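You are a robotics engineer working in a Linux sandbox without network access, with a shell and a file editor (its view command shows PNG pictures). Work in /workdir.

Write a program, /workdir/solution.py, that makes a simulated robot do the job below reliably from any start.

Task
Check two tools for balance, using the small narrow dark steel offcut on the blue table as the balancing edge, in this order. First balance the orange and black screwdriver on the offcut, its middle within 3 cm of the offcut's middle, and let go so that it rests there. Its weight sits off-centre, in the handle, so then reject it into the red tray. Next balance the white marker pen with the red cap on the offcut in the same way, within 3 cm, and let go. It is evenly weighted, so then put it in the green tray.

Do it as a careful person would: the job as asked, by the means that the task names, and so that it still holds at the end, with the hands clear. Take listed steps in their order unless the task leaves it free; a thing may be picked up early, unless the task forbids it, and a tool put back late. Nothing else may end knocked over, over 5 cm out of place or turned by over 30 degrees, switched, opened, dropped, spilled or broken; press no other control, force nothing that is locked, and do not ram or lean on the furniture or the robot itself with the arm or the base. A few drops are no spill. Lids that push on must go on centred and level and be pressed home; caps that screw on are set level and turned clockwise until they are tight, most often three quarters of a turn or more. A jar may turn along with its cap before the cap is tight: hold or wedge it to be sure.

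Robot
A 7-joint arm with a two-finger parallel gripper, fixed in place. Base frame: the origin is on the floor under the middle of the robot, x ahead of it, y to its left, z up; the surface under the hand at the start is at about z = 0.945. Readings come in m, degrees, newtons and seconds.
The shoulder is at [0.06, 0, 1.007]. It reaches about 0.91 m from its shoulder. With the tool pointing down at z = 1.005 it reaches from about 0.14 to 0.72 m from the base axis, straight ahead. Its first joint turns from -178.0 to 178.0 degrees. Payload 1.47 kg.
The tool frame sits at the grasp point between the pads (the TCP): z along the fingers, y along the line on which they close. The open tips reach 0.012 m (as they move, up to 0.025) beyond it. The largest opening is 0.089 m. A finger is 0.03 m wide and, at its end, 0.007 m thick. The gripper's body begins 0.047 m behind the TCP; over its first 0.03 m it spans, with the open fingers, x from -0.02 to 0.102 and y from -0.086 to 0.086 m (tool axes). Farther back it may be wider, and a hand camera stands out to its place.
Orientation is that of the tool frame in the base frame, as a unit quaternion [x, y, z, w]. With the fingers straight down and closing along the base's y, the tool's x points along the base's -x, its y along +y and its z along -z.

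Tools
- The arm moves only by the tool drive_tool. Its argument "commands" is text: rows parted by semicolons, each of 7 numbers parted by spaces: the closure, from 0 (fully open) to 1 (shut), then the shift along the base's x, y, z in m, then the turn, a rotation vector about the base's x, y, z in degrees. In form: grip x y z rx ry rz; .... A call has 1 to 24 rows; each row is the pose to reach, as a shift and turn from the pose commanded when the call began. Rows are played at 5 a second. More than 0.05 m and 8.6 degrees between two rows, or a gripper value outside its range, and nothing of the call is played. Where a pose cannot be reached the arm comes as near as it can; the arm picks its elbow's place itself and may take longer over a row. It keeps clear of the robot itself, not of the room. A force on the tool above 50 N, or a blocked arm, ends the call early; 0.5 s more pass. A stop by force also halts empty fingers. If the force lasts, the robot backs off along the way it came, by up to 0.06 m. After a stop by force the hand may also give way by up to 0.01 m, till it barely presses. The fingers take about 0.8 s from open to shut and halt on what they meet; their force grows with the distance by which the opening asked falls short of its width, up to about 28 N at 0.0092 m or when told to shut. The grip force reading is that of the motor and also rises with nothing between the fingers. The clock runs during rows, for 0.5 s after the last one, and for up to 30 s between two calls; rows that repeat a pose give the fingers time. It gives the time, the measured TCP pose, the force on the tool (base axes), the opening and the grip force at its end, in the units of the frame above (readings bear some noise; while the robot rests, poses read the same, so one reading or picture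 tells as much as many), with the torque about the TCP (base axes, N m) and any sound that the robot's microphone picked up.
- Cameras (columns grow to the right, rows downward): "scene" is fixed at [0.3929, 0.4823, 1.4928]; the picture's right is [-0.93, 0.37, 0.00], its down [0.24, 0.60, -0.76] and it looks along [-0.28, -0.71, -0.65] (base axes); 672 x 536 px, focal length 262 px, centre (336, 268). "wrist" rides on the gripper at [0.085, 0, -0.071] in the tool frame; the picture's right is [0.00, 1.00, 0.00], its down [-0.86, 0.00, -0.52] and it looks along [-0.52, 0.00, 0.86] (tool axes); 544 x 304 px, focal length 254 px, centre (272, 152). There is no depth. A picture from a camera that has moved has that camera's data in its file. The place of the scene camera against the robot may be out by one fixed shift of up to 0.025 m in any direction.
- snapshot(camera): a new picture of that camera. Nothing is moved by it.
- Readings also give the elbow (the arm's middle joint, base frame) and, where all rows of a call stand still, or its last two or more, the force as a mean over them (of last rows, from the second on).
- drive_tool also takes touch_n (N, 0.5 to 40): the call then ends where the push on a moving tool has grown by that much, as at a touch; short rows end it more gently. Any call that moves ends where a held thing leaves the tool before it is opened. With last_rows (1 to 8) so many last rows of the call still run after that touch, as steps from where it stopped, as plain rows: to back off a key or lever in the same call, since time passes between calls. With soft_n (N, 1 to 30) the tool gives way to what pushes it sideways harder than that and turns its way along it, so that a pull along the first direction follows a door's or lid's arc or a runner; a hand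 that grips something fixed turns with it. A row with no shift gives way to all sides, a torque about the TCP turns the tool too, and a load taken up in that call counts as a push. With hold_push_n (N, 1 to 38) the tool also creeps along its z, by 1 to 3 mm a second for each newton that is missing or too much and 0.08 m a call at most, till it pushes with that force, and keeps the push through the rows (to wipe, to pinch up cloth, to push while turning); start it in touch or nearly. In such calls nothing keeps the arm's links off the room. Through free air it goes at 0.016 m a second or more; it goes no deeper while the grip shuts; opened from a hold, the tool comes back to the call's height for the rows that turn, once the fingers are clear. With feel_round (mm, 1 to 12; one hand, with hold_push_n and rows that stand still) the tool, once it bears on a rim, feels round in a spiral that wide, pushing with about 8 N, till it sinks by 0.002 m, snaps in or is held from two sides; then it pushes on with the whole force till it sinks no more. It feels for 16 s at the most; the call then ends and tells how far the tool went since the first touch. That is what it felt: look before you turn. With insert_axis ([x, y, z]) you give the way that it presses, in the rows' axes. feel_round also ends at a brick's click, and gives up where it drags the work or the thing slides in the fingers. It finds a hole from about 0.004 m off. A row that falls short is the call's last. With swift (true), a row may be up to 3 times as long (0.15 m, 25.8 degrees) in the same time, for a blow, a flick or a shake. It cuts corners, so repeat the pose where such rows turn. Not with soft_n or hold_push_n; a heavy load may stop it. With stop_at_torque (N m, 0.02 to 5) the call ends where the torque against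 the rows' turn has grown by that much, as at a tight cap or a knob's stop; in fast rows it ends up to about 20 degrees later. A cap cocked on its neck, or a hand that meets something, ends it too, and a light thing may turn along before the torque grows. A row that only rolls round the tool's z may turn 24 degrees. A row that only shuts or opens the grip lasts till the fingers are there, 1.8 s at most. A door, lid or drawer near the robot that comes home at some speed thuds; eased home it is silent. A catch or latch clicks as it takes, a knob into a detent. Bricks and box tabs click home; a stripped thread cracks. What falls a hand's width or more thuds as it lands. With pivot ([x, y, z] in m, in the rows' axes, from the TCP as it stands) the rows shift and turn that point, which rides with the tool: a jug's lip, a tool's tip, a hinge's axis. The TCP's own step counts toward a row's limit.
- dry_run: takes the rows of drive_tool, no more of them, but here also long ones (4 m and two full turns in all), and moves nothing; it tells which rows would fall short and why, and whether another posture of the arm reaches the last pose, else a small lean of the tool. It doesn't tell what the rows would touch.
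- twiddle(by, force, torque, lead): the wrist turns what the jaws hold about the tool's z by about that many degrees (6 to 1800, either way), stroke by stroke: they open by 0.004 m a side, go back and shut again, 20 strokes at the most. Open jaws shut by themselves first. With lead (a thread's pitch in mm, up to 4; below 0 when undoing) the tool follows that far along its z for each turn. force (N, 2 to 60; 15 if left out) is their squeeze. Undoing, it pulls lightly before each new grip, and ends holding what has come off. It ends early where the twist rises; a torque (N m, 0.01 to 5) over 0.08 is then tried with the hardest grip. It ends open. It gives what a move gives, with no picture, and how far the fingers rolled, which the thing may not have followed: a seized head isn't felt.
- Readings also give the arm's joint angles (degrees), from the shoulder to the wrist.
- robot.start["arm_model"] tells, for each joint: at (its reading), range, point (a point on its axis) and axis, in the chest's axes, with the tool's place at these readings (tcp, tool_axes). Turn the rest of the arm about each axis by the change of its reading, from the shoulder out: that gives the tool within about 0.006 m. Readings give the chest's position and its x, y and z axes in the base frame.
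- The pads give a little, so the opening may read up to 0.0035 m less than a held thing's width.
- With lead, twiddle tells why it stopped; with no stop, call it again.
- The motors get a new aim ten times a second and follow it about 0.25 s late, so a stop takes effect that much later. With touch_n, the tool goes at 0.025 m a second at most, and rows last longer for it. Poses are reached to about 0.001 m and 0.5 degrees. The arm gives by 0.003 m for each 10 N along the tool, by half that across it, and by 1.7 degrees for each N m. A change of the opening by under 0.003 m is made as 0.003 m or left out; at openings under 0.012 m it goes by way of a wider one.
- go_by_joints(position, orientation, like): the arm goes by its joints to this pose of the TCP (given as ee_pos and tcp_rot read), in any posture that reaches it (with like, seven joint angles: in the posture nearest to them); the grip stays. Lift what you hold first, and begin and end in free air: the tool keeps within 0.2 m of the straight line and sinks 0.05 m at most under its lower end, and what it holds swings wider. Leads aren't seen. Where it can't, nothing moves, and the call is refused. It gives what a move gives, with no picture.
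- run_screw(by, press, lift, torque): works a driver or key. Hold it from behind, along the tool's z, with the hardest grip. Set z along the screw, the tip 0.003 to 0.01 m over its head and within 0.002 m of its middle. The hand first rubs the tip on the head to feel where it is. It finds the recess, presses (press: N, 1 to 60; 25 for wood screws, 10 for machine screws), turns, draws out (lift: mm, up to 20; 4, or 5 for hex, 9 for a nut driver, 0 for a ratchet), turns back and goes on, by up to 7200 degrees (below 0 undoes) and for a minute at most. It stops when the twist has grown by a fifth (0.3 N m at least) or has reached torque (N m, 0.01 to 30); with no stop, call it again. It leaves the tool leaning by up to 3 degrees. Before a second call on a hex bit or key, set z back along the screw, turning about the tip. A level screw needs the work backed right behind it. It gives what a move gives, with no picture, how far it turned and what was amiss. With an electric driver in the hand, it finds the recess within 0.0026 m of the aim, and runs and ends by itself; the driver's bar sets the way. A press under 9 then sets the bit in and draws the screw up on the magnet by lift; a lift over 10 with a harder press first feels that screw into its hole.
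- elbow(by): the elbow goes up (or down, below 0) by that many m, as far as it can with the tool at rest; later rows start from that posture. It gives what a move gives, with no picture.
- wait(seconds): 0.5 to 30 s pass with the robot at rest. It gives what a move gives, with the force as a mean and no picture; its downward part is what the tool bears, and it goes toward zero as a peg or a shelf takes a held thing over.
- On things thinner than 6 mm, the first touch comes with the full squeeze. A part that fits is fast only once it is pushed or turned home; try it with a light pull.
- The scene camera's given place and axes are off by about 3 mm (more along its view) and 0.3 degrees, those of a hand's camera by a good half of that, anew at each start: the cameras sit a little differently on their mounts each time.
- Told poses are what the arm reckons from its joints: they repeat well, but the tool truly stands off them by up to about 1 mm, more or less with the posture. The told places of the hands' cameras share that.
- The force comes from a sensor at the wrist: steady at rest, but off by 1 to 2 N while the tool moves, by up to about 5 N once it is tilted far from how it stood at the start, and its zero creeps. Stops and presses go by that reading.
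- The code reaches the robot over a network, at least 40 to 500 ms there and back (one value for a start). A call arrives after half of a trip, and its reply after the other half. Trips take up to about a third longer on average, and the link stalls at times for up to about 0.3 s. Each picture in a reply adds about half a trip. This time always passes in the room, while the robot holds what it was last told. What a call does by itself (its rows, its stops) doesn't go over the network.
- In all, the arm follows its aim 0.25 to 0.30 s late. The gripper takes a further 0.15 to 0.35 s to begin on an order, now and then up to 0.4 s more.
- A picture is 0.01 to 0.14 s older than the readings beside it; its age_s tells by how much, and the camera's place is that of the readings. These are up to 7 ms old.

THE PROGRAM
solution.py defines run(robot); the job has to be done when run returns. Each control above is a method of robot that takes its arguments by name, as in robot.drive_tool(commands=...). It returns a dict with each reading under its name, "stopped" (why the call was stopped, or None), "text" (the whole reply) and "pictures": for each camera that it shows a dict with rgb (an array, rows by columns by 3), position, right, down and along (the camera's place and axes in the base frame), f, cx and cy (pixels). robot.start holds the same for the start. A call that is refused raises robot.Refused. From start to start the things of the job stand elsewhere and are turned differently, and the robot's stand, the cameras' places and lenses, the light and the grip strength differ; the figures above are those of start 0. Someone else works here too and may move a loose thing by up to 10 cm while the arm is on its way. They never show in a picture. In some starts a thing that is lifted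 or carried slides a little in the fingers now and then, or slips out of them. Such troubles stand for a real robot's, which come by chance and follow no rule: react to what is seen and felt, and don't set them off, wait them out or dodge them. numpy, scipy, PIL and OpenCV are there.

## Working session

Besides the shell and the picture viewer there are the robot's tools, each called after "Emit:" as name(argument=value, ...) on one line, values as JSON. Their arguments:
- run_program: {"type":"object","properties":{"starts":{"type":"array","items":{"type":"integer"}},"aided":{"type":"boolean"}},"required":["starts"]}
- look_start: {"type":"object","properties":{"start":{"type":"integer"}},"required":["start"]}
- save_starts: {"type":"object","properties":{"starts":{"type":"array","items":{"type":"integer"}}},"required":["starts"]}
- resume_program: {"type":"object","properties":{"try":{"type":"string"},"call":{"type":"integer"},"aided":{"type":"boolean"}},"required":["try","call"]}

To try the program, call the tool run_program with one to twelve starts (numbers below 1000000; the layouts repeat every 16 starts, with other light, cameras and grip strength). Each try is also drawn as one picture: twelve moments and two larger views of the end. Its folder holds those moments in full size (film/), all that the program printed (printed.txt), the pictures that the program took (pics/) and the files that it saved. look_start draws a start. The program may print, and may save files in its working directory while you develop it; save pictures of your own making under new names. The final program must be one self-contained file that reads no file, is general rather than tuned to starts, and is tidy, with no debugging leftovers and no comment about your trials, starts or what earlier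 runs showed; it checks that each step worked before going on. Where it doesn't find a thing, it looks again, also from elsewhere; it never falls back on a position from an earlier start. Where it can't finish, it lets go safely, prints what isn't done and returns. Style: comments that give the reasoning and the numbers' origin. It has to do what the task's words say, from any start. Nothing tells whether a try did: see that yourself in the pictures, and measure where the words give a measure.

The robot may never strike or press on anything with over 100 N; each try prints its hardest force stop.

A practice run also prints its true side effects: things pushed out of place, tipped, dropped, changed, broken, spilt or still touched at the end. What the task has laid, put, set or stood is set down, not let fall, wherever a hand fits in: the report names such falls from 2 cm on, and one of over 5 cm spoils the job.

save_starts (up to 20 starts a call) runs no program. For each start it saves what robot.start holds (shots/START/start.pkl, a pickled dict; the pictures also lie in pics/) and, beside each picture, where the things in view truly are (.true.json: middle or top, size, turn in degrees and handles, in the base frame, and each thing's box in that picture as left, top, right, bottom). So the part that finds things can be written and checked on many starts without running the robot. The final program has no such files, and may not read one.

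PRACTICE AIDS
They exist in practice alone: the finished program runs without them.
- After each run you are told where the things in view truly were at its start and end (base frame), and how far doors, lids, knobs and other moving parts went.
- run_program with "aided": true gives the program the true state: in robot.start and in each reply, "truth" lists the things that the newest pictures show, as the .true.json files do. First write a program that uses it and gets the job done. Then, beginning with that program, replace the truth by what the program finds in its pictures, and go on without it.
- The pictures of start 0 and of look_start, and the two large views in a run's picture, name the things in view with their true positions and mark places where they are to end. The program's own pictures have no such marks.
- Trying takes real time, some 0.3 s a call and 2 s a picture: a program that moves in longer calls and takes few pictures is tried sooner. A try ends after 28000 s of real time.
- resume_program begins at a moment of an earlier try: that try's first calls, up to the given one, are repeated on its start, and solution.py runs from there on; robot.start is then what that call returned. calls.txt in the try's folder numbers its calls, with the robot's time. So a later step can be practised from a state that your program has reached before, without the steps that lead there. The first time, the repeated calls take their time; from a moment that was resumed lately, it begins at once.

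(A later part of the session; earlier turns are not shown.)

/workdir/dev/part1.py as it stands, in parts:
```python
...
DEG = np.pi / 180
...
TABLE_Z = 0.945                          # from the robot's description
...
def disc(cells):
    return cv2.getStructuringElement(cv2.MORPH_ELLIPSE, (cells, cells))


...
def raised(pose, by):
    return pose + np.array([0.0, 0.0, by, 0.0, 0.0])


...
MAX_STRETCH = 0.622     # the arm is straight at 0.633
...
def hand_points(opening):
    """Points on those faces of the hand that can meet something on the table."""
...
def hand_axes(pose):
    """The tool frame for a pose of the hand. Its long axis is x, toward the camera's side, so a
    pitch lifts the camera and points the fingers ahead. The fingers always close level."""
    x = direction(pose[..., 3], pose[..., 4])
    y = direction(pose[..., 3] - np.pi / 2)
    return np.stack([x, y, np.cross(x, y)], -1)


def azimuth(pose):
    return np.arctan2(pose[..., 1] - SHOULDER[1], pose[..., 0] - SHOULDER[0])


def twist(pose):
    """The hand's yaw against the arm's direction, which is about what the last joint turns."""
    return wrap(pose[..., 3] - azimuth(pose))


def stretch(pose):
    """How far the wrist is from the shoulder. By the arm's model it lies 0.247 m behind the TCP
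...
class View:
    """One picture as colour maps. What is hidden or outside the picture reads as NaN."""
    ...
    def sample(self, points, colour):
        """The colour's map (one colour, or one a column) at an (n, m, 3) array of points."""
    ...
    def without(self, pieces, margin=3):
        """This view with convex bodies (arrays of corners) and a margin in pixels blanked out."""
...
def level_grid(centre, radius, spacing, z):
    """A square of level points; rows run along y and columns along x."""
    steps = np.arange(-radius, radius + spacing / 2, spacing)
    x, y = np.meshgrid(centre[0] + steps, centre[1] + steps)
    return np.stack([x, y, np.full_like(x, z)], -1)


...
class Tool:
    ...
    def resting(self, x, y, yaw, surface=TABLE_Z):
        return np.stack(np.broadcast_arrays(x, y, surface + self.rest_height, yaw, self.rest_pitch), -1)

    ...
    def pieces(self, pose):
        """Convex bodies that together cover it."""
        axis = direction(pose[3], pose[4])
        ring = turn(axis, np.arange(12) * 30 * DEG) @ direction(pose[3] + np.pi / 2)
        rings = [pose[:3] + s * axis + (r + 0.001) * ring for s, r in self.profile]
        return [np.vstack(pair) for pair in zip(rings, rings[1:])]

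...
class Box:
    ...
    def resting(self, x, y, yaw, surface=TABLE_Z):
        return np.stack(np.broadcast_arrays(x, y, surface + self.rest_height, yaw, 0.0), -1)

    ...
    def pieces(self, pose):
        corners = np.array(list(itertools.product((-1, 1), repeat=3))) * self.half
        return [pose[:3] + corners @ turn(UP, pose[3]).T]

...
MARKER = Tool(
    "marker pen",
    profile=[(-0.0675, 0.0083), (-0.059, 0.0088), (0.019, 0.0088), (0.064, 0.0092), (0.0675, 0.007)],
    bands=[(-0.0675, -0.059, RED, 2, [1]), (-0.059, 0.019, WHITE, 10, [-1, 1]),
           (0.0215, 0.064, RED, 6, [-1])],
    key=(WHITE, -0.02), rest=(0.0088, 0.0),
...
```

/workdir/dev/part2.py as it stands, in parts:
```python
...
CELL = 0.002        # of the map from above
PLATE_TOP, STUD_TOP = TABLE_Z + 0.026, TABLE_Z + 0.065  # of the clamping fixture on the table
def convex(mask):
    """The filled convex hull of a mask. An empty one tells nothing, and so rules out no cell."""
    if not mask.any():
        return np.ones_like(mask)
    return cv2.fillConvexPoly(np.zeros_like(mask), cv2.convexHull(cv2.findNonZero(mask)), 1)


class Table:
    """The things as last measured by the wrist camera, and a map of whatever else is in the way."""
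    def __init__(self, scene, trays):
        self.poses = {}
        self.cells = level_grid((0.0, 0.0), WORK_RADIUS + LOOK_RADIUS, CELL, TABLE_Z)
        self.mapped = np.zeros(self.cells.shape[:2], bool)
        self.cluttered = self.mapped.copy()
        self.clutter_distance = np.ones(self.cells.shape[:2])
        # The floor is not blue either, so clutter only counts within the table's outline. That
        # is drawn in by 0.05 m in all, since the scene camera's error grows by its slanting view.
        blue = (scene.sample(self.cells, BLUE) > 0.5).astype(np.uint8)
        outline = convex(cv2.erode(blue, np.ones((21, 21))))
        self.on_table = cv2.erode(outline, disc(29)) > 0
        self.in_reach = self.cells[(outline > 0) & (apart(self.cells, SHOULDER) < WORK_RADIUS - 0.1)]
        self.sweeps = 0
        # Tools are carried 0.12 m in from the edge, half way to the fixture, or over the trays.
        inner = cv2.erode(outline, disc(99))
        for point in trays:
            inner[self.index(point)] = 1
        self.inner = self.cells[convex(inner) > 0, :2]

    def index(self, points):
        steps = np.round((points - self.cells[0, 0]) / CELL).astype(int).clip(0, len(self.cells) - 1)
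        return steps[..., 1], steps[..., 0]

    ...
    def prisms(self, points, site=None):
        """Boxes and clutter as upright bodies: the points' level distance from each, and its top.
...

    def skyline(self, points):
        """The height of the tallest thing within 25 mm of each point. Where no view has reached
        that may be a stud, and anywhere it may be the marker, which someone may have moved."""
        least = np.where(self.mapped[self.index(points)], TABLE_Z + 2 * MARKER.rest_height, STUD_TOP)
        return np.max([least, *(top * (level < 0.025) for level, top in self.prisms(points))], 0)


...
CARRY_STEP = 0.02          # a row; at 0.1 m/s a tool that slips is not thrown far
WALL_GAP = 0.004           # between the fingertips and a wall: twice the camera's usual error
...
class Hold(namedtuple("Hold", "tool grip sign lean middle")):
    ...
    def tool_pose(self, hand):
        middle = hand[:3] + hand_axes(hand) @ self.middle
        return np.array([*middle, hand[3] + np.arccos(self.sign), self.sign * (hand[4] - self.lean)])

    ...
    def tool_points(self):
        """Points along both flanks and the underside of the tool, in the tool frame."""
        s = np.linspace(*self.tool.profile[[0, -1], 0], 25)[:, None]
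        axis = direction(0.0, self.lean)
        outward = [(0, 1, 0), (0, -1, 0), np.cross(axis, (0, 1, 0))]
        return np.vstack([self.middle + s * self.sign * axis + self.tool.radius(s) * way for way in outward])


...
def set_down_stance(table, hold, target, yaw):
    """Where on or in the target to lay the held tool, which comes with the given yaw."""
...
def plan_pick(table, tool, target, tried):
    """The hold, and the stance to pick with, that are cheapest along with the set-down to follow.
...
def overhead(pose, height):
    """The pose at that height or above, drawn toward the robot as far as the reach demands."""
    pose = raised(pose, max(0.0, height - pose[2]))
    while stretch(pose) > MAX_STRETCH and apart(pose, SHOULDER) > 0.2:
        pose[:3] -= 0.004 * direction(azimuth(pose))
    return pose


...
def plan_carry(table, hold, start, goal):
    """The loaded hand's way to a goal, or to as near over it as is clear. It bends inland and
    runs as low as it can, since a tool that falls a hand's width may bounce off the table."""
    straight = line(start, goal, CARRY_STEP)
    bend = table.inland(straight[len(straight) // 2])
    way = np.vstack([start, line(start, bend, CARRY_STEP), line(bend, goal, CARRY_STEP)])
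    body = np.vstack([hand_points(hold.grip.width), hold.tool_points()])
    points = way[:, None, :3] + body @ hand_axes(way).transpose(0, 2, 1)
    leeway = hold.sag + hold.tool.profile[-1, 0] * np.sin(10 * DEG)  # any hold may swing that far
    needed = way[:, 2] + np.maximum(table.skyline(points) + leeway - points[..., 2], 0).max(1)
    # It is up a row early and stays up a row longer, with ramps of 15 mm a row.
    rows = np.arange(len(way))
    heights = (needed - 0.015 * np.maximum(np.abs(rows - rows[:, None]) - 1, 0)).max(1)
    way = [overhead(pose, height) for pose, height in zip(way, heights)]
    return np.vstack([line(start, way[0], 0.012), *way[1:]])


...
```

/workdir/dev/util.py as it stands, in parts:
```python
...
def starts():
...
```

```bash
cd /workdir && cp solution.py dev/final_a.py && time python3 dev/balance.py 'runs/039_*' /tmp/bal39.png
```

```text
039_start300 waits 4 | screwd: level off 10 mm, 3D 19, z 0.966 pitch -4.4 q 0.79/0.92 | marker: level off 3 mm, 3D 14, z 0.963 pitch -0.2 q 0.91/0.89
039_start301 waits 4 | screwd: level off 11 mm, 3D 23, z 0.970 pitch -3.9 q 0.75/0.89 | marker: level off 0 mm, 3D 16, z 0.966 pitch -0.1 q 0.87/0.91
039_start302 waits 4 | screwd: level off 9 mm, 3D 20, z 0.968 pitch -2.8 q 0.72/0.81 | marker: level off 3 mm, 3D 15, z 0.965 pitch 0.0 q 0.84/0.86
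039_start303 waits 4 | screwd: level off 10 mm, 3D 21, z 0.968 pitch -5.6 q 0.62/0.66 | marker: level off 3 mm, 3D 17, z 0.966 pitch -0.1 q 0.81/0.64
039_start304 waits 4 | screwd: level off 10 mm, 3D 23, z 0.971 pitch -3.3 q 0.76/0.77 | marker: level off 2 mm, 3D 17, z 0.967 pitch 0.1 q 0.91/0.82
039_start305 waits 4 | screwd: level off 15 mm, 3D 22, z 0.966 pitch -3.7 q 0.74/0.86 | marker: level off 2 mm, 3D 11, z 0.961 pitch 0.8 q 0.93/0.81
039_start306 waits 4 | screwd: level off 11 mm, 3D 21, z 0.969 pitch -4.7 q 0.75/0.82 | marker: level off 1 mm, 3D 16, z 0.966 pitch 0.1 q 0.90/0.85
039_start307 waits 4 | screwd: level off 9 mm, 3D 19, z 0.966 pitch -4.4 q 0.75/0.88 | marker: level off 1 mm, 3D 14, z 0.964 pitch -0.4 q 0.88/0.87
039_start308 waits 4 | screwd: level off 13 mm, 3D 21, z 0.967 pitch -3.1 q 0.69/0.78 | marker: level off 2 mm, 3D 12, z 0.961 pitch -0.6 q 0.91/0.72
039_start309 waits 4 | screwd: level off 13 mm, 3D 24, z 0.970 pitch -3.2 q 0.76/0.85 | marker: level off 2 mm, 3D 16, z 0.966 pitch 0.0 q 0.92/0.88
039_start310 waits 4 | screwd: level off 12 mm, 3D 21, z 0.967 pitch -2.8 q 0.79/0.90 | marker: level off 2 mm, 3D 14, z 0.964 pitch 0.0 q 0.93/0.89
039_start311 waits 4 | screwd: level off 10 mm, 3D 16, z 0.963 pitch -3.6 q 0.75/0.80 | marker: level off 2 mm, 3D 10, z 0.960 pitch 0.1 q 0.91/0.76
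real	0m26.716s
user	0m25.656s
sys	0m0.674s
```

View /tmp/bal39.png

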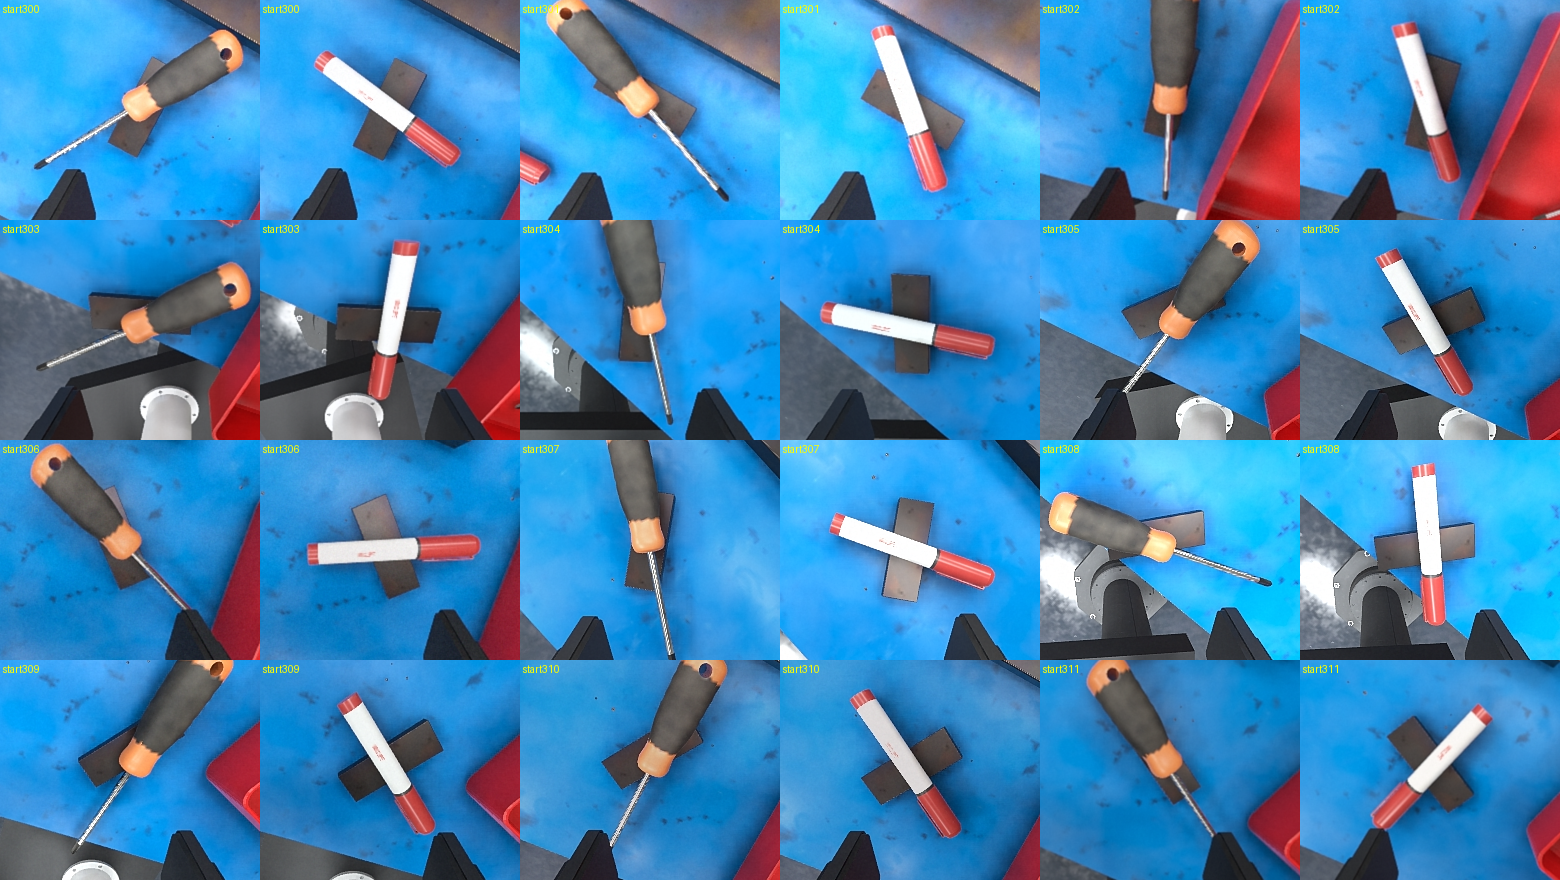

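```bash
cd /workdir && cat runs/040_start351/printed.txt; cut -c1-400 runs/040_start351/calls.txt | sed -n 52,72p; ls runs/040_start351 runs/040_start351/pics | head -40
```

```text
screwdriver to red tray: the screwdriver slipped out of the fingers
screwdriver to red tray: the screwdriver is nowhere to be seen
screwdriver to red tray: the screwdriver is nowhere to be seen
screwdriver to red tray: the screwdriver is nowhere to be seen
screwdriver to red tray: the screwdriver is nowhere to be seen
screwdriver to red tray: the screwdriver is nowhere to be seen
screwdriver to red tray: the screwdriver is nowhere to be seen
screwdriver to red tray: the screwdriver is nowhere to be seen
screwdriver to red tray: the screwdriver is nowhere to be seen
Not done: screwdriver to red tray, marker pen to offcut, marker pen to green tray
52 83.8 s snapshot
53 85.2 s drive_tool
54 85.4 s snapshot
55 89.5 s drive_tool
56 91.0 s drive_tool
57 93.8 s drive_tool
58 93.9 s snapshot
59 96.7 s drive_tool
60 98.6 s drive_tool
61 98.8 s snapshot
62 100.3 s drive_tool
63 100.4 s snapshot
64 102.1 s drive_tool
65 103.0 s drive_tool
66 104.8 s drive_tool
67 106.1 s drive_tool
68 108.0 s go_by_joints
69 109.9 s drive_tool
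70 110.0 s snapshot
71 111.3 s drive_tool
72 111.5 s snapshot
runs/040_start351:
calls.txt
film
film.png
pics
printed.txt
solution.py

runs/040_start351/pics:
000_scene.json
000_scene.png
000_wrist.json
000_wrist.png
006_wrist.json
006_wrist.png
009_wrist.json
009_wrist.png
012_wrist.json
012_wrist.png
014_wrist.json
014_wrist.png
017_wrist.json
017_wrist.png
019_wrist.json
019_wrist.png
021_wrist.json
021_wrist.png
024_wrist.json
024_wrist.png
029_wrist.json
029_wrist.png
033_wrist.json
033_wrist.png
035_wrist.json
035_wrist.png
039_wrist.json
039_wrist.png
052_wrist.json
052_wrist.png
054_wrist.json
```

```bash
cd /workdir && python3 dev/balance.py 'runs/040_*' /tmp/bal40.png; for d in runs/040_* runs/039_*; do echo "$d: $(cat $d/printed.txt | tr '\n' '|' | cut -c1-300)"; done
```

```text
040_start312 waits 4 | screwd: level off 12 mm, 3D 17, z 0.962 pitch -4.4 q 0.78/0.76 | marker: level off 2 mm, 3D 10, z 0.960 pitch -0.8 q 0.91/0.78
040_start313 waits 4 | screwd: level off 9 mm, 3D 22, z 0.970 pitch -3.3 q 0.75/0.82 | marker: level off 2 mm, 3D 17, z 0.966 pitch -0.2 q 0.89/0.84
040_start314 waits 4 | screwd: level off 9 mm, 3D 22, z 0.970 pitch -2.9 q 0.68/0.64 | marker: level off 4 mm, 3D 16, z 0.965 pitch 0.2 q 0.85/0.65
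040_start315 waits 4 | screwd: level off 12 mm, 3D 21, z 0.967 pitch -3.8 q 0.79/0.94 | marker: level off 0 mm, 3D 14, z 0.964 pitch -0.6 q 0.93/0.90
040_start319 waits 4 | screwd: level off 11 mm, 3D 22, z 0.969 pitch -4.2 q 0.65/0.66 | marker: level off 2 mm, 3D 15, z 0.965 pitch -0.2 q 0.84/0.64
040_start324 waits 4 | screwd: level off 11 mm, 3D 21, z 0.968 pitch -2.9 q 0.69/0.78 | marker: level off 0 mm, 3D 14, z 0.964 pitch -0.2 q 0.91/0.77
040_start330 waits 4 | screwd: level off 7 mm, 3D 20, z 0.969 pitch -2.7 q 0.68/0.58 | marker: level off 10 mm, 3D 18, z 0.965 pitch 0.4 q 0.86/0.59
040_start335 waits 4 | screwd: level off 14 mm, 3D 19, z 0.963 pitch -5.0 q 0.62/0.63 | marker: level off 2 mm, 3D 11, z 0.961 pitch -0.2 q 0.82/0.57
040_start340 waits 4 | screwd: level off 11 mm, 3D 21, z 0.968 pitch -3.5 q 0.68/0.83 | marker: level off 1 mm, 3D 15, z 0.965 pitch -0.2 q 0.90/0.76
040_start346 waits 4 | screwd: level off 14 mm, 3D 21, z 0.965 pitch -3.3 q 0.66/0.58 | marker: level off 10 mm, 3D 16, z 0.962 pitch 0.4 q 0.88/0.64
040_start351 waits 1 | screwd: level off 9 mm, 3D 19, z 0.967 pitch -3.6 q 0.64/0.67
040_start356 waits 4 | screwd: level off 14 mm, 3D 22, z 0.967 pitch -2.9 q 0.69/0.73 | marker: level off 2 mm, 3D 13, z 0.963 pitch -0.3 q 0.92/0.74
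runs/040_start312: screwdriver to offcut: the screwdriver has moved|
runs/040_start313: 
runs/040_start314: 
runs/040_start315: screwdriver to offcut: the screwdriver has moved|
runs/040_start319: screwdriver to offcut: the screwdriver has moved|screwdriver to offcut: the screwdriver slipped out of the fingers|screwdriver to red tray: the screwdriver has moved|
runs/040_start324: 
runs/040_start330: 
runs/040_start335: 
runs/040_start340: 
runs/040_start346: marker pen to offcut: the marker pen has moved|
runs/040_start351: screwdriver to red tray: the screwdriver slipped out of the fingers|screwdriver to red tray: the screwdriver is nowhere to be seen|screwdriver to red tray: the screwdriver is nowhere to be seen|screwdriver to red tray: the screwdriver is nowhere to be seen|screwdriver to red tray: the screwdriver is
runs/040_start356: 
runs/039_start300: 
runs/039_start301: 
runs/039_start302: screwdriver to offcut: the screwdriver has moved|
runs/039_start303: screwdriver to offcut: the screwdriver has moved|
runs/039_start304: 
runs/039_start305: 
runs/039_start306: 
runs/039_start307: 
runs/039_start308: screwdriver to offcut: the screwdriver slipped out of the fingers|screwdriver to offcut: the screwdriver slipped out of the fingers|
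runs/039_start309: 
runs/039_start310: 
runs/039_start311: 
```

View /tmp/bal40.png

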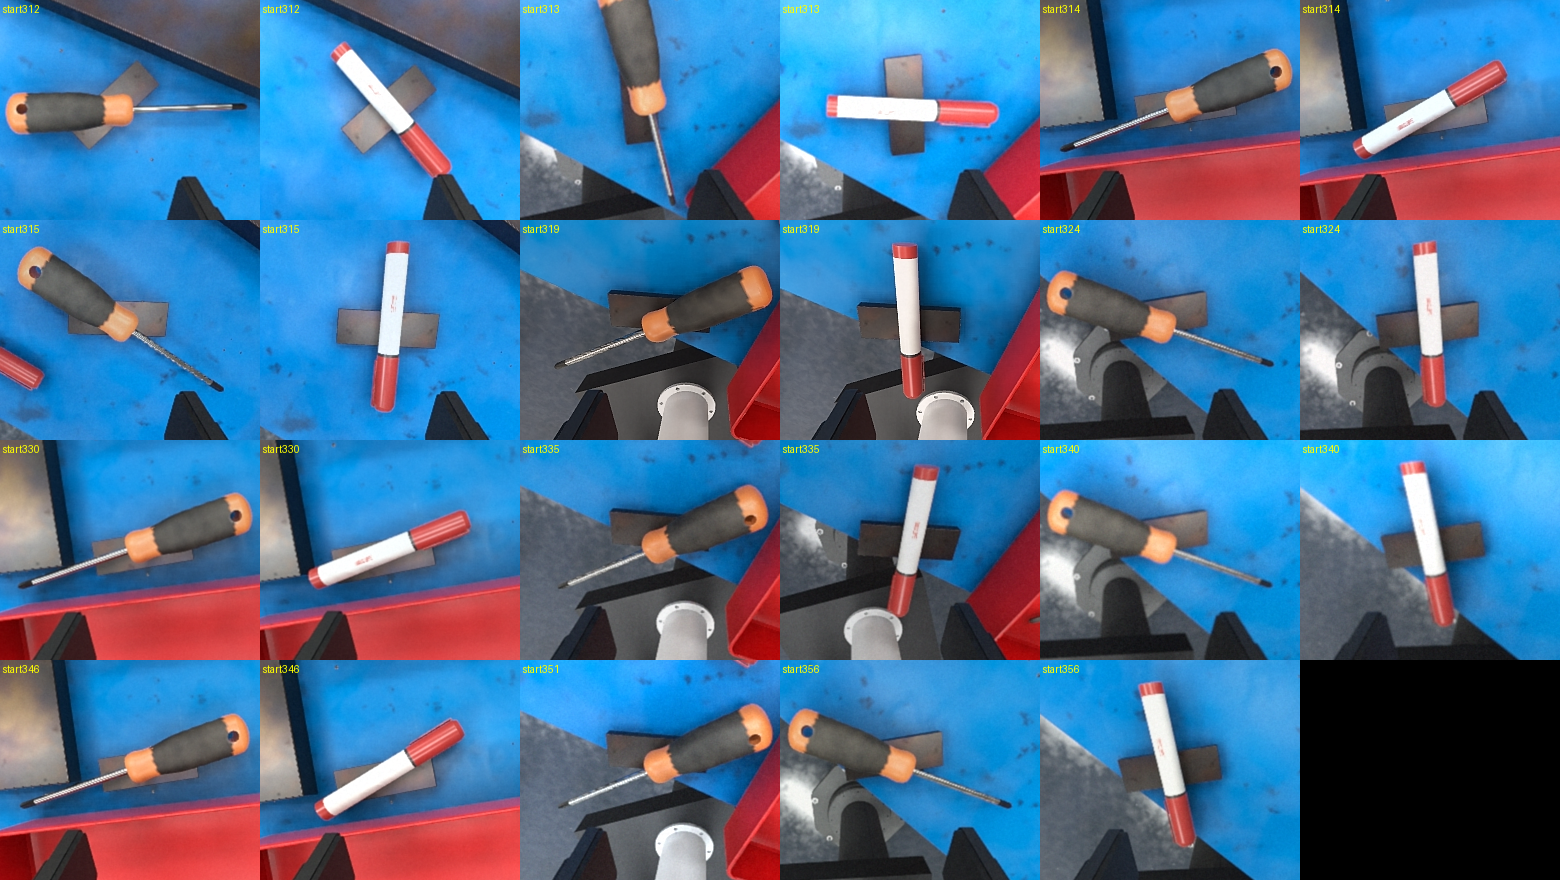

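View /workdir/runs/040_start351/film.png

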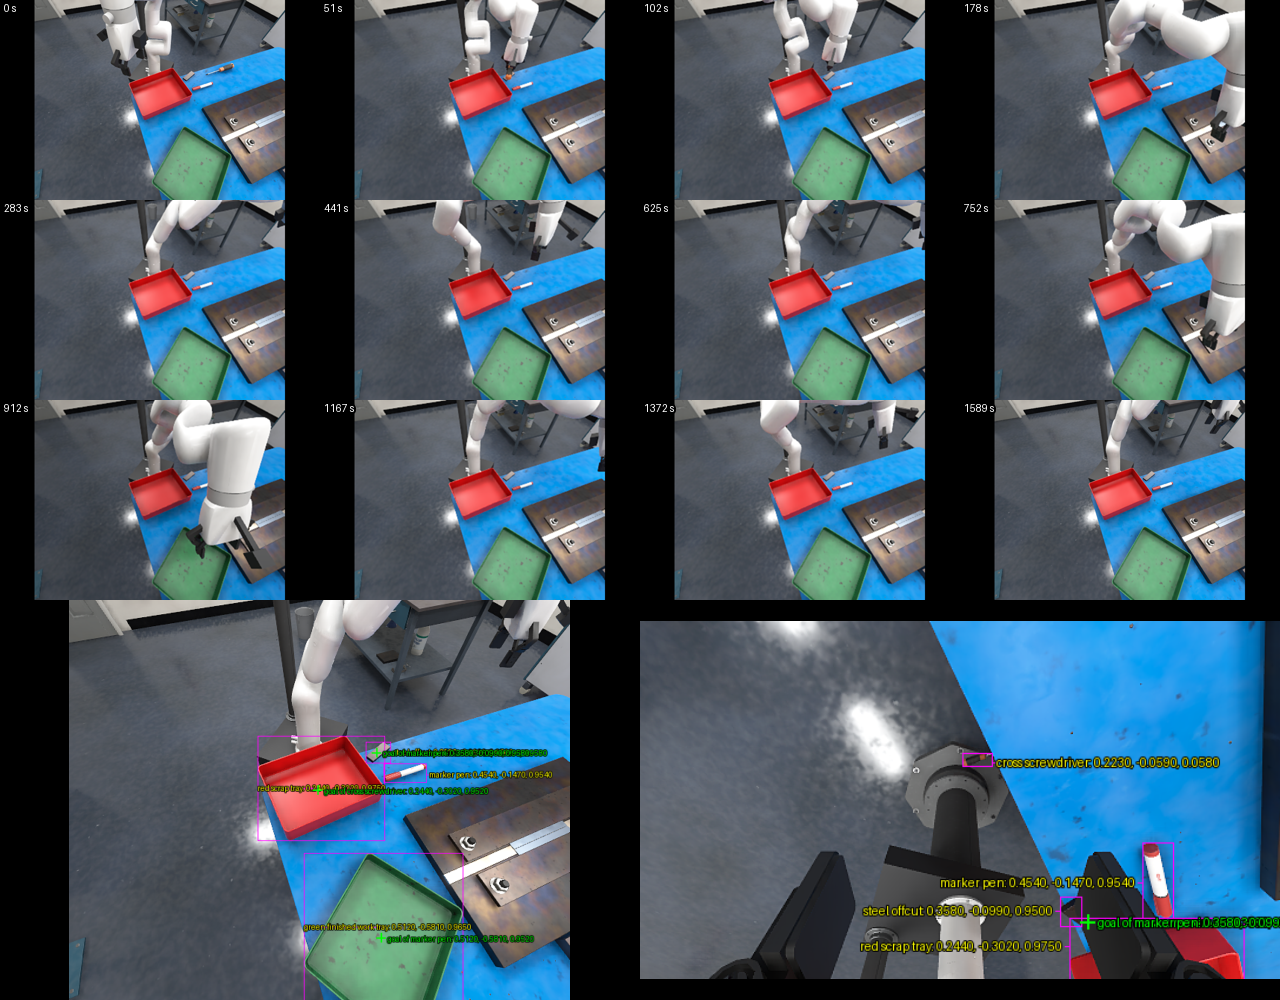

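```bash
cd /workdir && cat > solution.py <<'E'
def run(robot):
    print(robot.start["text"])
    robot.snapshot(camera="wrist")
    robot.snapshot(camera="scene")
E
cat dev/build.sh; ls dev; for n in 061 063 076 078; do ls runs/040_start351/pics/${n}_* 2>/dev/null; done; cat runs/040_start351/pics/078_wrist.json
```

```text
#!/bin/bash
cd /workdir
if [ "$1" = debug ]; then cat dev/part1.py dev/part2.py dev/debug.py > solution.py; else cat dev/part1.py dev/part2.py > solution.py; fi
python3 -c "import ast;ast.parse(open('/workdir/solution.py').read())" && wc -l solution.py
balance.py
brief.sh
build.sh
debug.py
final_a.py
final_b.py
final_c.py
head.py
held.py
last.py
layouts.py
leads.py
mklast.sh
mont.py
part1.py
part1_v3.py
part1_v4.py
part2.py
part2_v3.py
part2_v4.py
sol.py
sum.py
sweep.py
t71.py
test1.py
test2.py
test3.py
test4.py
test5.py
test6.py
test7.py
test8.py
util.py
wall.py
runs/040_start351/pics/076_wrist.json
runs/040_start351/pics/076_wrist.png
runs/040_start351/pics/078_wrist.json
runs/040_start351/pics/078_wrist.png
{"position": [0.3627, -0.1887, 1.0889], "right": [-0.9921, -0.1261, 0.0015], "down": [-0.1107, 0.8766, 0.4684], "along": [-0.0604, 0.4645, -0.8835], "f": 253.7, "cx": 272.0, "cy": 152.0, "age_s": 0.094}
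```

Emit:
resume_program(try="040_start351", call=64)

```text
start 351: the program ran to its end; ended at 103 s after 2 calls; force stops 0; side effects: screwdriver was dropped, not set down; picture: runs/041_start351/film.png
truly, at the start (base frame, m): cross screwdriver middle [0.525, 0.024, 0.96], turned -135.0 degrees; steel offcut middle [0.357, -0.098, 0.95], turned -112.0 degrees; red scrap tray middle [0.244, -0.302, 0.975], turned -130.0 degrees; marker pen middle [0.454, -0.147, 0.954], turned -135.0 degrees; green finished work tray middle [0.512, -0.581, 0.965], turned -100.0 degrees
truly, at the end (base frame, m): steel offcut middle [0.358, -0.099, 0.95], turned -113.0 degrees; red scrap tray middle [0.244, -0.302, 0.975], turned -130.0 degrees; marker pen middle [0.454, -0.147, 0.954], turned -135.0 degrees; green finished work tray middle [0.512, -0.581, 0.965], turned -100.0 degrees; flange nut middle [0.634, -0.322, 0.99], turned -135.0 degrees; clamp bar middle [0.767, -0.19, 0.978], turned -135.0 degrees; steel coupon middle [0.775, -0.198, 0.971], turned -135.0 degrees; flange nut middle [0.704, -0.393, 0.99], turned -135.0 degrees
t: 102.1
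ee_pos: [0.3465, -0.128, 1.0548]
tcp_rot: [0.75, -0.66, 0.02, 0.019]
force: [-0.3, -0.2, -0.4]
torque: [0.03, -0.03, 0.0]
opening: 0.0
grasp_force: 20.3
joint angles: [-28.9, -33.9, 5.1, 133.4, 0.2, 78.9, 58.1]
elbow: [-0.043, 0.062, 1.279]
joints allow a turn about the tool's z of: [200.0, -320.0]
chest position: [0.0, 0.0002, 1.0068]
chest axes: [[1.0, 0.0001, 0.0], [-0.0001, 1.0, 0.0], [0.0, 0.0, 1.0]]
stopped in row 6: the held thing left the tool; the commanded pose is now the measured one
```

```bash
cd /workdir && dev/build.sh && md5sum solution.py && cat dev/layouts.py dev/util.py dev/debug.py dev/sum.py dev/mklast.sh; ls shots | sort -n | tr '\n' ' '
```

```text
1136 solution.py
906c8a186323562c2d3af0fd4c6db2d3  solution.py
import sys; sys.path.insert(0,'/workdir/dev')
from util import *
S=[s for s in starts() if s['n']<16]
tiles=[]
for s in S:
    im=np.full((400,330,3),255,np.uint8)
    def P(p): return (int(30+ (p[0])*280), int(130-p[1]*280))
    for k,t in s['truth'].items():
        c=np.array(t['centre']); a=np.radians(t['yaw']); L,W=t['size'][:2]
        u=np.array([np.cos(a),np.sin(a),0]); v=np.array([-np.sin(a),np.cos(a),0])
        pts=np.array([P(c+i*L/2*u+j*W/2*v) for i,j in [(1,1),(1,-1),(-1,-1),(-1,1)]])
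        col={'cross screwdriver':(255,128,0),'steel offcut':(0,0,0),'red scrap tray':(255,0,0),'marker pen':(200,0,200),'green finished work tray':(0,150,0)}.get(k,(128,128,128))
        cv2.polylines(im,[pts],True,col,1)
        if 'screwd' in k or 'marker' in k: cv2.circle(im,P(c+L/2*u),2,col,-1)
    cv2.circle(im,P([0,0]),5,(0,0,255),-1); cv2.circle(im,P([0,0]),int(.72*280),(200,200,255),1)
    cv2.putText(im,str(s['n']),(5,20),0,.7,(0,0,0),2)
    tiles.append(im)
while len(tiles)%5: tiles.append(tiles[0]*0)
Image.fromarray(np.vstack([np.hstack(tiles[i:i+5]) for i in range(0,len(tiles),5)])).save('/workdir/pics/layouts.png')
import json, numpy as np, cv2
from PIL import Image
def load(f):
    p=json.load(open(f.replace('.png','.json')))
    p={k:(np.array(v) if isinstance(v,list) else v) for k,v in p.items()}
    p['rgb']=np.array(Image.open(f).convert('RGB'))
    return p
def proj(p,X):
    d=X-p['position']; z=d@p['along']
    return p['cx']+p['f']*(d@p['right'])/z, p['cy']+p['f']*(d@p['down'])/z
def rect(p,c,yaw,L,W,res):
    a=np.radians(yaw); u=np.array([np.cos(a),np.sin(a),0]); v=np.array([np.sin(a),-np.cos(a),0])
    s=np.arange(-L/2,L/2,res)+res/2; t=np.arange(-W/2,W/2,res)+res/2
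    X=np.array(c)+s[None,:,None]*u+t[:,None,None]*v
    x,y=proj(p,X)
    return cv2.remap(p['rgb'],(x-.5).astype('f4'),(y-.5).astype('f4'),cv2.INTER_CUBIC)
import glob,os,pickle
def dataset():
    """list of (tag, picture, truth dict, opening, ee, rot, kind)"""
    out=[]
    for d in sorted(glob.glob('/workdir/runs/008_*')):
        log=json.load(open(d+'/log.json')); files=sorted(glob.glob(d+'/pics/*wrist.png'))[1:]
        for e,f in zip(log,files):
            out.append(dict(tag=e['tag'],file=f,pic=load(f),truth={t['name']:t for t in e['truth']},opening=e['opening'],ee=e['ee'],rot=e['rot'],run=d))
    return out
def starts():
    out=[]
    for d in sorted(glob.glob('/workdir/shots/*'),key=lambda s:int(s.split('/')[-1])):
        if not os.path.exists(d+'/start.pkl'): continue
        s=pickle.load(open(d+'/start.pkl','rb'))
        T={}
        for c in ['wrist','scene']:
            for t in json.load(open(f'{d}/pics/000_{c}.true.json'))['things']: T[t['name']]=t
        out.append(dict(n=int(d.split('/')[-1]),start=s,truth=T))
    return out


# ===================== development logging (not part of the final program) =====================
import time as _time, traceback as _tb
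_N = {'cross screwdriver': SCREWDRIVER, 'marker pen': MARKER, 'steel offcut': OFFCUT, 'red scrap tray': RED_TRAY, 'green finished work tray': GREEN_TRAY}
_truth = {}
_log = None
_raw = {}
_pic = [None]
_held = []
_calls = [0, 0.0]
np.set_printoptions(precision=3, suppress=True, linewidth=170)
def LOG(*a):
    print('[%3d %5.1f]' % tuple(_calls), *a, file=_log, flush=True)
def _take(r):
    for t in r.get('truth') or []:
        th = _N.get(t['name'])
        if th:
            new = np.array([*t['centre'], t['yaw'] * DEG, t.get('tilt', 0)])
            if th in _truth and isinstance(th, Box) and apart(new, _truth[th]) > 0.002:
                LOG('TRUTH moved', th.name, (new - _truth[th])[:4])
            _truth[th] = new; _raw[th] = t
class _Proxy:
    def __init__(s, r):
        s._r = r; s.start = r.start; s.Refused = r.Refused; _take(r.start)
    def __getattr__(s, k):
        f = getattr(s._r, k)
        def g(**kw):
            _calls[0] += 1
            r = f(**kw); _take(r)
            if k == 'snapshot': _pic[0] = r['pictures'].get('wrist')
            _calls[1] = r.get('t', _calls[1])
            if r.get('stopped'): LOG('  stop:', r['stopped'][:70], 'z %.4f' % r['ee_pos'][2], 'F', r['force'])
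            for line in r['text'].split('\n'):
                if 'sound' in line or 'heard' in line or 'thud' in line: LOG('  ', line[:150])
            return r
        return g
def _err(th, pose):
    if th not in _truth: return '-'
    t = _truth[th]; d = pose[:3] - t[:3]
    dy = wrap(pose[3] - t[3]) if isinstance(th, Tool) else wrap(2 * (pose[3] - t[3])) / 2
    return 'err along %.1f lat %.1f z %.1f yaw %.1f (tilt %.1f)' % (d @ direction(t[3]) * 1e3, d @ direction(t[3] + np.pi / 2) * 1e3, d[2] * 1e3, dy / DEG, t[4])
def _wrap(cls, name, after=None, before=None):
    f = getattr(cls, name)
    def g(self, *a, **k):
        b = before(self, *a, **k) if before else None
        r = f(self, *a, **k)
        if after: after(self, r, *a, **k)
        return r
    setattr(cls, name, g)
def _desc(p): return '(%.3f %.3f %.4f yaw %.0f pitch %.1f)' % (*p[:3], wrap(p[3]) / DEG, p[4] / DEG)
_wrap(Job, 'locate', lambda s, r, th: LOG('located', th.name, _desc(s.table.poses[th]), _err(th, s.table.poses[th])))
_wrap(Job, 'look', lambda s, r, th, p, d: LOG('  look', th.name, p, d, r, 'q', np.round(s.arm.reading['joint angles']).astype(int)))
_wrap(Job, 'transfer', before=lambda s, a, b: LOG('=== transfer', a.name, '->', b.name))
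_wrap(Job, 'pick', lambda s, r, h, st: LOG('picked; opening', s.arm.reading['opening'], 'force', s.arm.reading['grasp_force'], 'q', np.round(s.arm.reading['joint angles']).astype(int)),
      before=lambda s, h, st: LOG('plan grip %.3f sign %d lean %.0f cost %.1f open %.4f' % (h.grip.at, h.sign, h.lean / DEG, st.cost, st.opening), _desc(st.hand), 'gap %.1f' % (1e3 * s.table.clearance(st.hand[:3] + hand_points(st.opening) @ hand_axes(st.hand).T, h.tool, st.site).min())))
_wrap(Job, 'lower', lambda s, r, st: LOG('lowered: %.1f mm high' % (r * 1e3), _desc(st), 'q', np.round(s.arm.reading['joint angles']).astype(int)))
def _view(s, r):
    if s.hold:
        h = s.hold
        if h.tool in _truth:
            LOG('  TRUE middle', (_truth[h.tool][:3] - s.pose[:3]) @ hand_axes(s.pose) * 1e3, 'foot/top', _raw[h.tool].get('foot_top_z'))
            _held.append(dict(pic=dict(_pic[0]), hand=s.pose, opening=s.reading['opening'], tool=h.tool.name, grip=h.grip.at, sign=h.sign, lean=h.lean, middle=h.middle, truth=_raw[h.tool], call=_calls[0], t=_calls[1]))
        LOG('  held: middle', s.hold.middle * 1e3, 'lean %.1f' % (s.hold.lean / DEG), 'open', s.reading['opening'], _err(s.hold.tool, s.hold.tool_pose(s.pose)))
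_wrap(Arm, 'view', _view)
def _checked(s, r, tool, target):
    t = _truth
    LOG('CHECK ok', tool.name, target.name, 'est off %.1f' % (1e3 * apart(s.table.poses[tool], s.table.poses[target])),
        ('true off %.1f z %.4f tilt %.1f' % (1e3 * apart(t[tool], t[target]), t[tool][2], t[tool][4])) if tool in t and target in t else '')
_wrap(Job, 'check', _checked)
_pc = plan_carry
def plan_carry(table, hold, start, goal):
    w = _pc(table, hold, start, goal)
    low = (w[:, None, :3] + hold.tool_points() @ hand_axes(w).transpose(0, 2, 1))[..., 2].min(1) - TABLE_Z
    LOG('carry', ' '.join('%.0f' % (1e3 * z) for z in low))
    return w
_sds = set_down_stance
def set_down_stance(table, hold, target, yaw):
    st = _sds(table, hold, target, yaw)
    if st and hold.tool not in table.poses:
        pts = np.vstack([hand_points(st.opening), hold.tool_points()])
        LOG('set-down cost %.1f open %.4f rel %.0f off %.1f gap %.1f' % (st.cost, st.opening, wrap(st.site[3] - table.poses[target][3]) / DEG, 1e3 * apart(st.site, table.poses[target]), 1e3 * table.clearance(st.hand[:3] + pts @ hand_axes(st.hand).T, hold.tool, st.site).min()))
    return st
_si = Setback.__init__
Setback.__init__ = lambda s, why: (LOG('SETBACK', why), _si(s, why))[1]
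_run = run
def run(robot):
    global _log
    _log = open('log.txt', 'w')
    try:
        _run(_Proxy(robot))
    except Exception:
        LOG(_tb.format_exc()); raise
    if _held: __import__('pickle').dump(_held, open('held.pkl', 'wb'))
    LOG('end, cpu %.0f' % _time.process_time())
import sys,re,glob
for d in sorted(glob.glob(sys.argv[1])):
    L=open(d+'/log.txt').read()
    f=lambda p:' '.join(re.findall(p,L))
    print(d[5:],'| off',f(r'CHECK ok \D+offcut est off \S+ true off (\S+)') or f(r'CHECK ok \D+offcut est off (\S+)'),'| low',f(r'lowered: (\S+)'),'| pickgap',f(r'plan grip.* gap (\d+|-\S+)'),'| setgap',f(r'set-down.* gap (\d+|-\S+)'),'| grips',f(r'plan grip (\S+)'),'| F',f(r'look (\w+).*False'),'|',f(r'TRUTH moved (.*)'), f(r'(Error.*)'))
#!/bin/bash
# usage: mklast.sh rundir firststep
cd /workdir
cat dev/part1.py dev/part2.py dev/debug.py dev/last.py > solution.py
python3 - "$1" "$2" <<'PY' >> solution.py
import sys,base64
d=sys.argv[1]
print('FIRST =',sys.argv[2])
print('SCENE_JSON =',repr(open(d+'/pics/000_scene.json').read()))
print('SCENE_PNG =',repr(base64.b64encode(open(d+'/pics/000_scene.png','rb').read()).decode()))
PY
0 1 2 3 4 5 7 8 9 10 11 12 13 14 15 16 17 18 19 82 84 98 100 114 116 130 132 146 148 162 164 178 180 194 196 
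```

```bash
cd /workdir && cp dev/part1.py dev/part1_v5.py && cp dev/part2.py dev/part2_v5.py && grep -n "def plan_carry\|def skyline\|self.inner" dev/part1.py dev/part2.py && python3 - <<'E'
import re
for f in ('dev/part1.py','dev/part2.py'):
    s=open(f).read()
    old='''        self.inner = self.cells[convex(inner) > 0, :2]
'''
    if old in s:
        s=s.replace(old,'''        self.inner = self.cells[convex(inner) > 0, :2]
        self.inner_distance = CELL * cv2.distanceTransform(1 - convex(inner), cv2.DIST_L2, 5)
''')
    old=s[s.find('    def skyline('):s.find('self.prisms(points))], 0)\n',s.find('    def skyline('))+len('self.prisms(points))], 0)\n')] if '    def skyline(' in s else None
    if old:
        s=s.replace(old,'''    def skyline(self, points, margin):
        """The height of the tallest thing within a margin of each point. Where no view has reached
        that may be a stud, and anywhere it may be the marker, which someone may have moved."""
        least = np.where(self.mapped[self.index(points)], TABLE_Z + 2 * MARKER.rest_height, STUD_TOP)
        return np.max([least, *(top * (level < margin) for level, top in self.prisms(points))], 0)
''')
    if 'def plan_carry(' in s:
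        a=s.find('def plan_carry('); e='    return np.vstack([line(start, way[0], 0.012), *way[1:]])\n'; b=s.find(e)+len(e)
        s=s[:a]+'''def carry_heights(table, hold, body, way):
    """How high the loaded hand, whose points are the body, has to be in each row of a way."""
    points = way[:, None, :3] + body @ hand_axes(way).transpose(0, 2, 1)
    leeway = hold.sag + hold.tool.profile[-1, 0] * np.sin(10 * DEG)  # any hold may swing that far
    # It keeps 25 mm from things in passing. At the ends, where it stands still and they have just
    # been measured, twice the camera's error will do, so that it can draw away from a wall low.
    rows = np.arange(len(way))
    margins = np.minimum(2 * WALL_GAP + 0.01 * np.minimum(rows, rows[::-1]), 0.025)[:, None]
    needed = way[:, 2] + np.maximum(table.skyline(points, margins) + leeway - points[..., 2], 0).max(1)
    # It is up a row early and stays up a row longer, with ramps of 15 mm a row.
    return (needed - 0.015 * np.maximum(np.abs(rows - rows[:, None]) - 1, 0)).max(1)


def plan_carry(table, hold, start, goal):
    """The loaded hand's way to a goal, or to as near over it as is clear. A tool that falls may
    bounce and roll about as far as it fell, so of the ways with one bend this takes the one that
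    is least high, least near the table's edge, and above all not both at once."""
    body = np.vstack([hand_points(hold.grip.width), hold.tool_points()])
    straight = line(start, goal, CARRY_STEP)
    shifts = level_grid((0.0, 0.0), 0.12, 0.04, 0.0).reshape(-1, 3)
    options = []
    for pose, shift in itertools.product([start, straight[len(straight) // 2], goal], shifts):
        bend = pose + [*shift, 0, 0]
        bend[3] = azimuth(bend) + twist(pose)
        way = np.vstack([start, line(start, bend, CARRY_STEP), line(bend, goal, CARRY_STEP)])
        way[:, 2] = carry_heights(table, hold, body, way)
        danger = (way[:, 2] - TABLE_Z + table.inner_distance[table.index(way[:, :3])]) ** 3
        options.append((danger.sum() + np.maximum(stretch(way) - MAX_STRETCH, 0).sum(), way))
    way = [overhead(pose, pose[2]) for pose in min(options, key=lambda option: option[0])[1]]
    return np.vstack([line(start, way[0], 0.012), *way[1:]])
'''+s[b:]
    open(f,'w').write(s)
E
cat dev/part1.py dev/part2.py > dev/sol.py
cat > dev/carry.py <<'E'
import sys,time; sys.path.insert(0,'/workdir/dev')
from util import *
import sol as N, final_c as O
names={'cross screwdriver':'SCREWDRIVER','marker pen':'MARKER','steel offcut':'OFFCUT','red scrap tray':'RED_TRAY','green finished work tray':'GREEN_TRAY'}
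def setup(M,s):
    scene=M.View(s['start']['pictures']['scene'])
    P={}
    for k,n in names.items():
        t=s['truth'].get(k)
        if t is None: return None
        P[getattr(M,n)]=getattr(M,n).resting(t['centre'][0],t['centre'][1],np.radians(t['yaw']))
    T=M.Table(scene,[P[t][:3] for t in M.TRAYS]); T.poses=P; T.mapped[:]=True
    rest=scene
    for th in P: rest=rest.without(th.pieces(P[th]),margin=9)
    other=(rest.sample(T.cells,M.BLUE)<0.5); T.cluttered=other
    # only the fixture: keep the component under the clamp bar
    solid=cv2.morphologyEx((other&T.on_table).astype(np.uint8),cv2.MORPH_OPEN,M.disc(15))
    o,i=(cv2.distanceTransform(m,cv2.DIST_L2,5) for m in (1-solid,solid)); T.clutter_distance=M.CELL*np.minimum(o-i,500)+0.02
    blue=(scene.sample(T.cells,M.BLUE)>0.5).astype(np.uint8); T.outline=cv2.dilate(M.convex(cv2.erode(blue,np.ones((21,21)))),np.ones((21,21)))
    T.edge=M.CELL*cv2.distanceTransform(T.outline,cv2.DIST_L2,5)
    return T
def ways(M,T):
    out=[]
    for tool,target in M.STEPS:
        hold,st=M.plan_pick(T,tool,target,[]); del T.poses[tool]
        start=M.raised(st.hand,M.HOVER)
        g=M.set_down_stance(T,hold,target,hold.tool_pose(start)[3]); goal=M.raised(g.hand,M.HOVER)
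        t=time.process_time(); w=M.plan_carry(T,hold,start,goal); t=time.process_time()-t
        down=M.line(w[-1],goal,0.005)
        out.append((np.vstack([start,w]),down,t,hold)); T.poses[tool]=g.site
    return out
def risk(T,w,inside):
    fall=w[:,2]-0.945-0.03; d=T.edge[T.index(w[:,:3])]
    return (1/(1+np.exp((d-fall)/0.02))).sum()
tiles=[]; tot=np.zeros(4)
seen=set()
for s in starts():
    if s['n']%16 in seen: continue
    To,Tn=setup(O,s),setup(N,s)
    if To is None: continue
    seen.add(s['n']%16)
    try: wo,wn=ways(O,To),ways(N,Tn)
    except Exception as e: print(s['n'],'ERR',repr(e)); continue
    line='%3d'%s['n']
    for k,(a,b) in enumerate(zip(wo,wn)):
        ra=risk(To,a[0],0)+(risk(To,a[1],0) if k%2==0 else 0); rb=risk(Tn,b[0],0)+(risk(Tn,b[1],0) if k%2==0 else 0)
        na,nb=len(a[0])+len(a[1]),len(b[0])+len(b[1])
        line+=' | %4.1f->%4.1f n %2d->%2d %.2fs'%(ra,rb,na,nb,b[2]); tot+=[ra,rb,na,nb]
    print(line)
    im=np.full((400,400,3),235,np.uint8); SC=450
    def P(p): return (int((p[0])*SC), int(100-p[1]*SC))
    pts=np.array([P(p) for p in Tn.cells[Tn.outline>0][::7]]); cv2.fillConvexPoly(im,cv2.convexHull(pts),(170,205,255))
    for p in Tn.cells[Tn.clutter_distance<0.02][::3]: cv2.circle(im,P(p),1,(130,130,130),-1)
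    for k,t in s['truth'].items():
        if k not in names: continue
        c=np.array(t['centre']); a=np.radians(t['yaw']); L,W=t['size'][:2]
        u=np.array([np.cos(a),np.sin(a),0]); v=np.array([-np.sin(a),np.cos(a),0])
        cv2.polylines(im,[np.array([P(c+i*L/2*u+j*W/2*v) for i,j in [(1,1),(1,-1),(-1,-1),(-1,1)]])],True,{'red scrap tray':(255,0,0),'green finished work tray':(0,150,0)}.get(k,(0,0,0)),1)
    for (w,*_),col in zip(wn,[(255,128,0),(200,0,0),(200,0,200),(0,120,0)]):
        cv2.polylines(im,[np.array([P(p) for p in w])],False,col,1)
        for p in w: cv2.circle(im,P(p),1 if p[2]<1.035 else 3,col,-1)
    cv2.putText(im,str(s['n']),(5,20),0,.7,(0,0,0),2); tiles.append(im)
print(tot)
while len(tiles)%4: tiles.append(tiles[0]*0)
Image.fromarray(np.vstack([np.hstack(tiles[i:i+4]) for i in range(0,len(tiles),4)])).save('/tmp/carry.png')
E
python3 dev/carry.py
```

```text
dev/part2.py:40:        self.inner = self.cells[convex(inner) > 0, :2]
dev/part2.py:51:        return np.array([*self.inner[apart(self.inner, pose).argmin()], *pose[2:]])
dev/part2.py:148:    def skyline(self, points):
dev/part2.py:341:def plan_carry(table, hold, start, goal):
  0 |  0.2-> 0.2 n 11->11 0.17s |  1.6-> 1.4 n 33->33 0.27s |  0.6-> 0.4 n 18->19 0.21s |  0.3-> 0.3 n 36->36 0.33s
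  1 |  1.1-> 0.8 n 22->23 0.25s | 12.6->10.1 n 28->28 0.22s |  1.1-> 0.7 n 20->23 0.22s |  0.9-> 0.6 n 27->29 0.26s
  2 |  0.8-> 0.4 n 34->27 0.28s |  6.9-> 7.2 n 27->27 0.19s |  0.6-> 0.4 n 17->17 0.21s |  0.7-> 0.7 n 26->26 0.24s
  3 |  0.0-> 0.0 n 12->12 0.18s |  6.9-> 5.6 n 38->38 0.30s |  0.2-> 0.1 n 14->15 0.19s |  0.0-> 0.1 n 38->39 0.36s
  4 |  4.9-> 3.4 n 23->29 0.25s | 13.8->10.8 n 32->34 0.26s |  1.8-> 1.8 n 14->14 0.19s |  2.3-> 2.3 n 35->35 0.33s
  5 |  0.1-> 0.1 n 17->17 0.22s |  2.0-> 1.4 n 27->29 0.20s |  0.1-> 0.1 n 20->20 0.23s |  0.2-> 0.2 n 31->34 0.28s
  7 |  0.2-> 0.1 n 17->18 0.21s |  5.9-> 6.3 n 27->26 0.21s |  0.1-> 0.1 n 19->19 0.22s |  0.1-> 0.1 n 29->31 0.28s
  8 |  0.0-> 0.0 n 18->18 0.21s |  5.5-> 5.7 n 31->31 0.24s |  0.6-> 0.4 n 15->15 0.20s |  0.0-> 0.0 n 28->29 0.27s
  9 |  4.0-> 0.6 n 29->22 0.22s |  4.8-> 3.8 n 28->28 0.19s |  0.7-> 0.5 n 15->15 0.19s |  1.0-> 0.5 n 28->33 0.27s
 10 |  0.3-> 0.1 n 38->36 0.22s |  2.0-> 2.0 n 34->34 0.17s |  0.1-> 0.1 n 36->33 0.30s |  0.1-> 0.1 n 24->22 0.22s
 11 |  0.3-> 0.2 n 15->15 0.18s |  7.4-> 6.7 n 30->29 0.22s |  0.7-> 0.7 n 12->13 0.15s |  0.1-> 0.1 n 30->29 0.26s
 12 |  1.1-> 1.1 n 12->12 0.17s |  7.2-> 7.7 n 27->27 0.20s |  2.2-> 1.2 n 24->27 0.25s |  0.8-> 0.8 n 27->29 0.26s
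 13 |  0.0-> 0.0 n 22->22 0.23s |  0.4-> 0.3 n 28->28 0.21s |  0.2-> 0.2 n 15->15 0.18s |  0.0-> 0.0 n 27->28 0.26s
 14 |  1.3-> 0.2 n 28->21 0.23s |  8.7-> 8.7 n 25->25 0.18s |  1.8-> 0.7 n 23->18 0.19s |  1.1-> 0.2 n 29->31 0.25s
 15 | 10.2-> 4.6 n 26->22 0.23s | 17.4->15.8 n 28->29 0.19s |  4.0-> 3.8 n 13->15 0.17s |  7.8-> 4.3 n 32->35 0.29s
[ 157.98953568  126.5044477  1489.         1495.        ]
```

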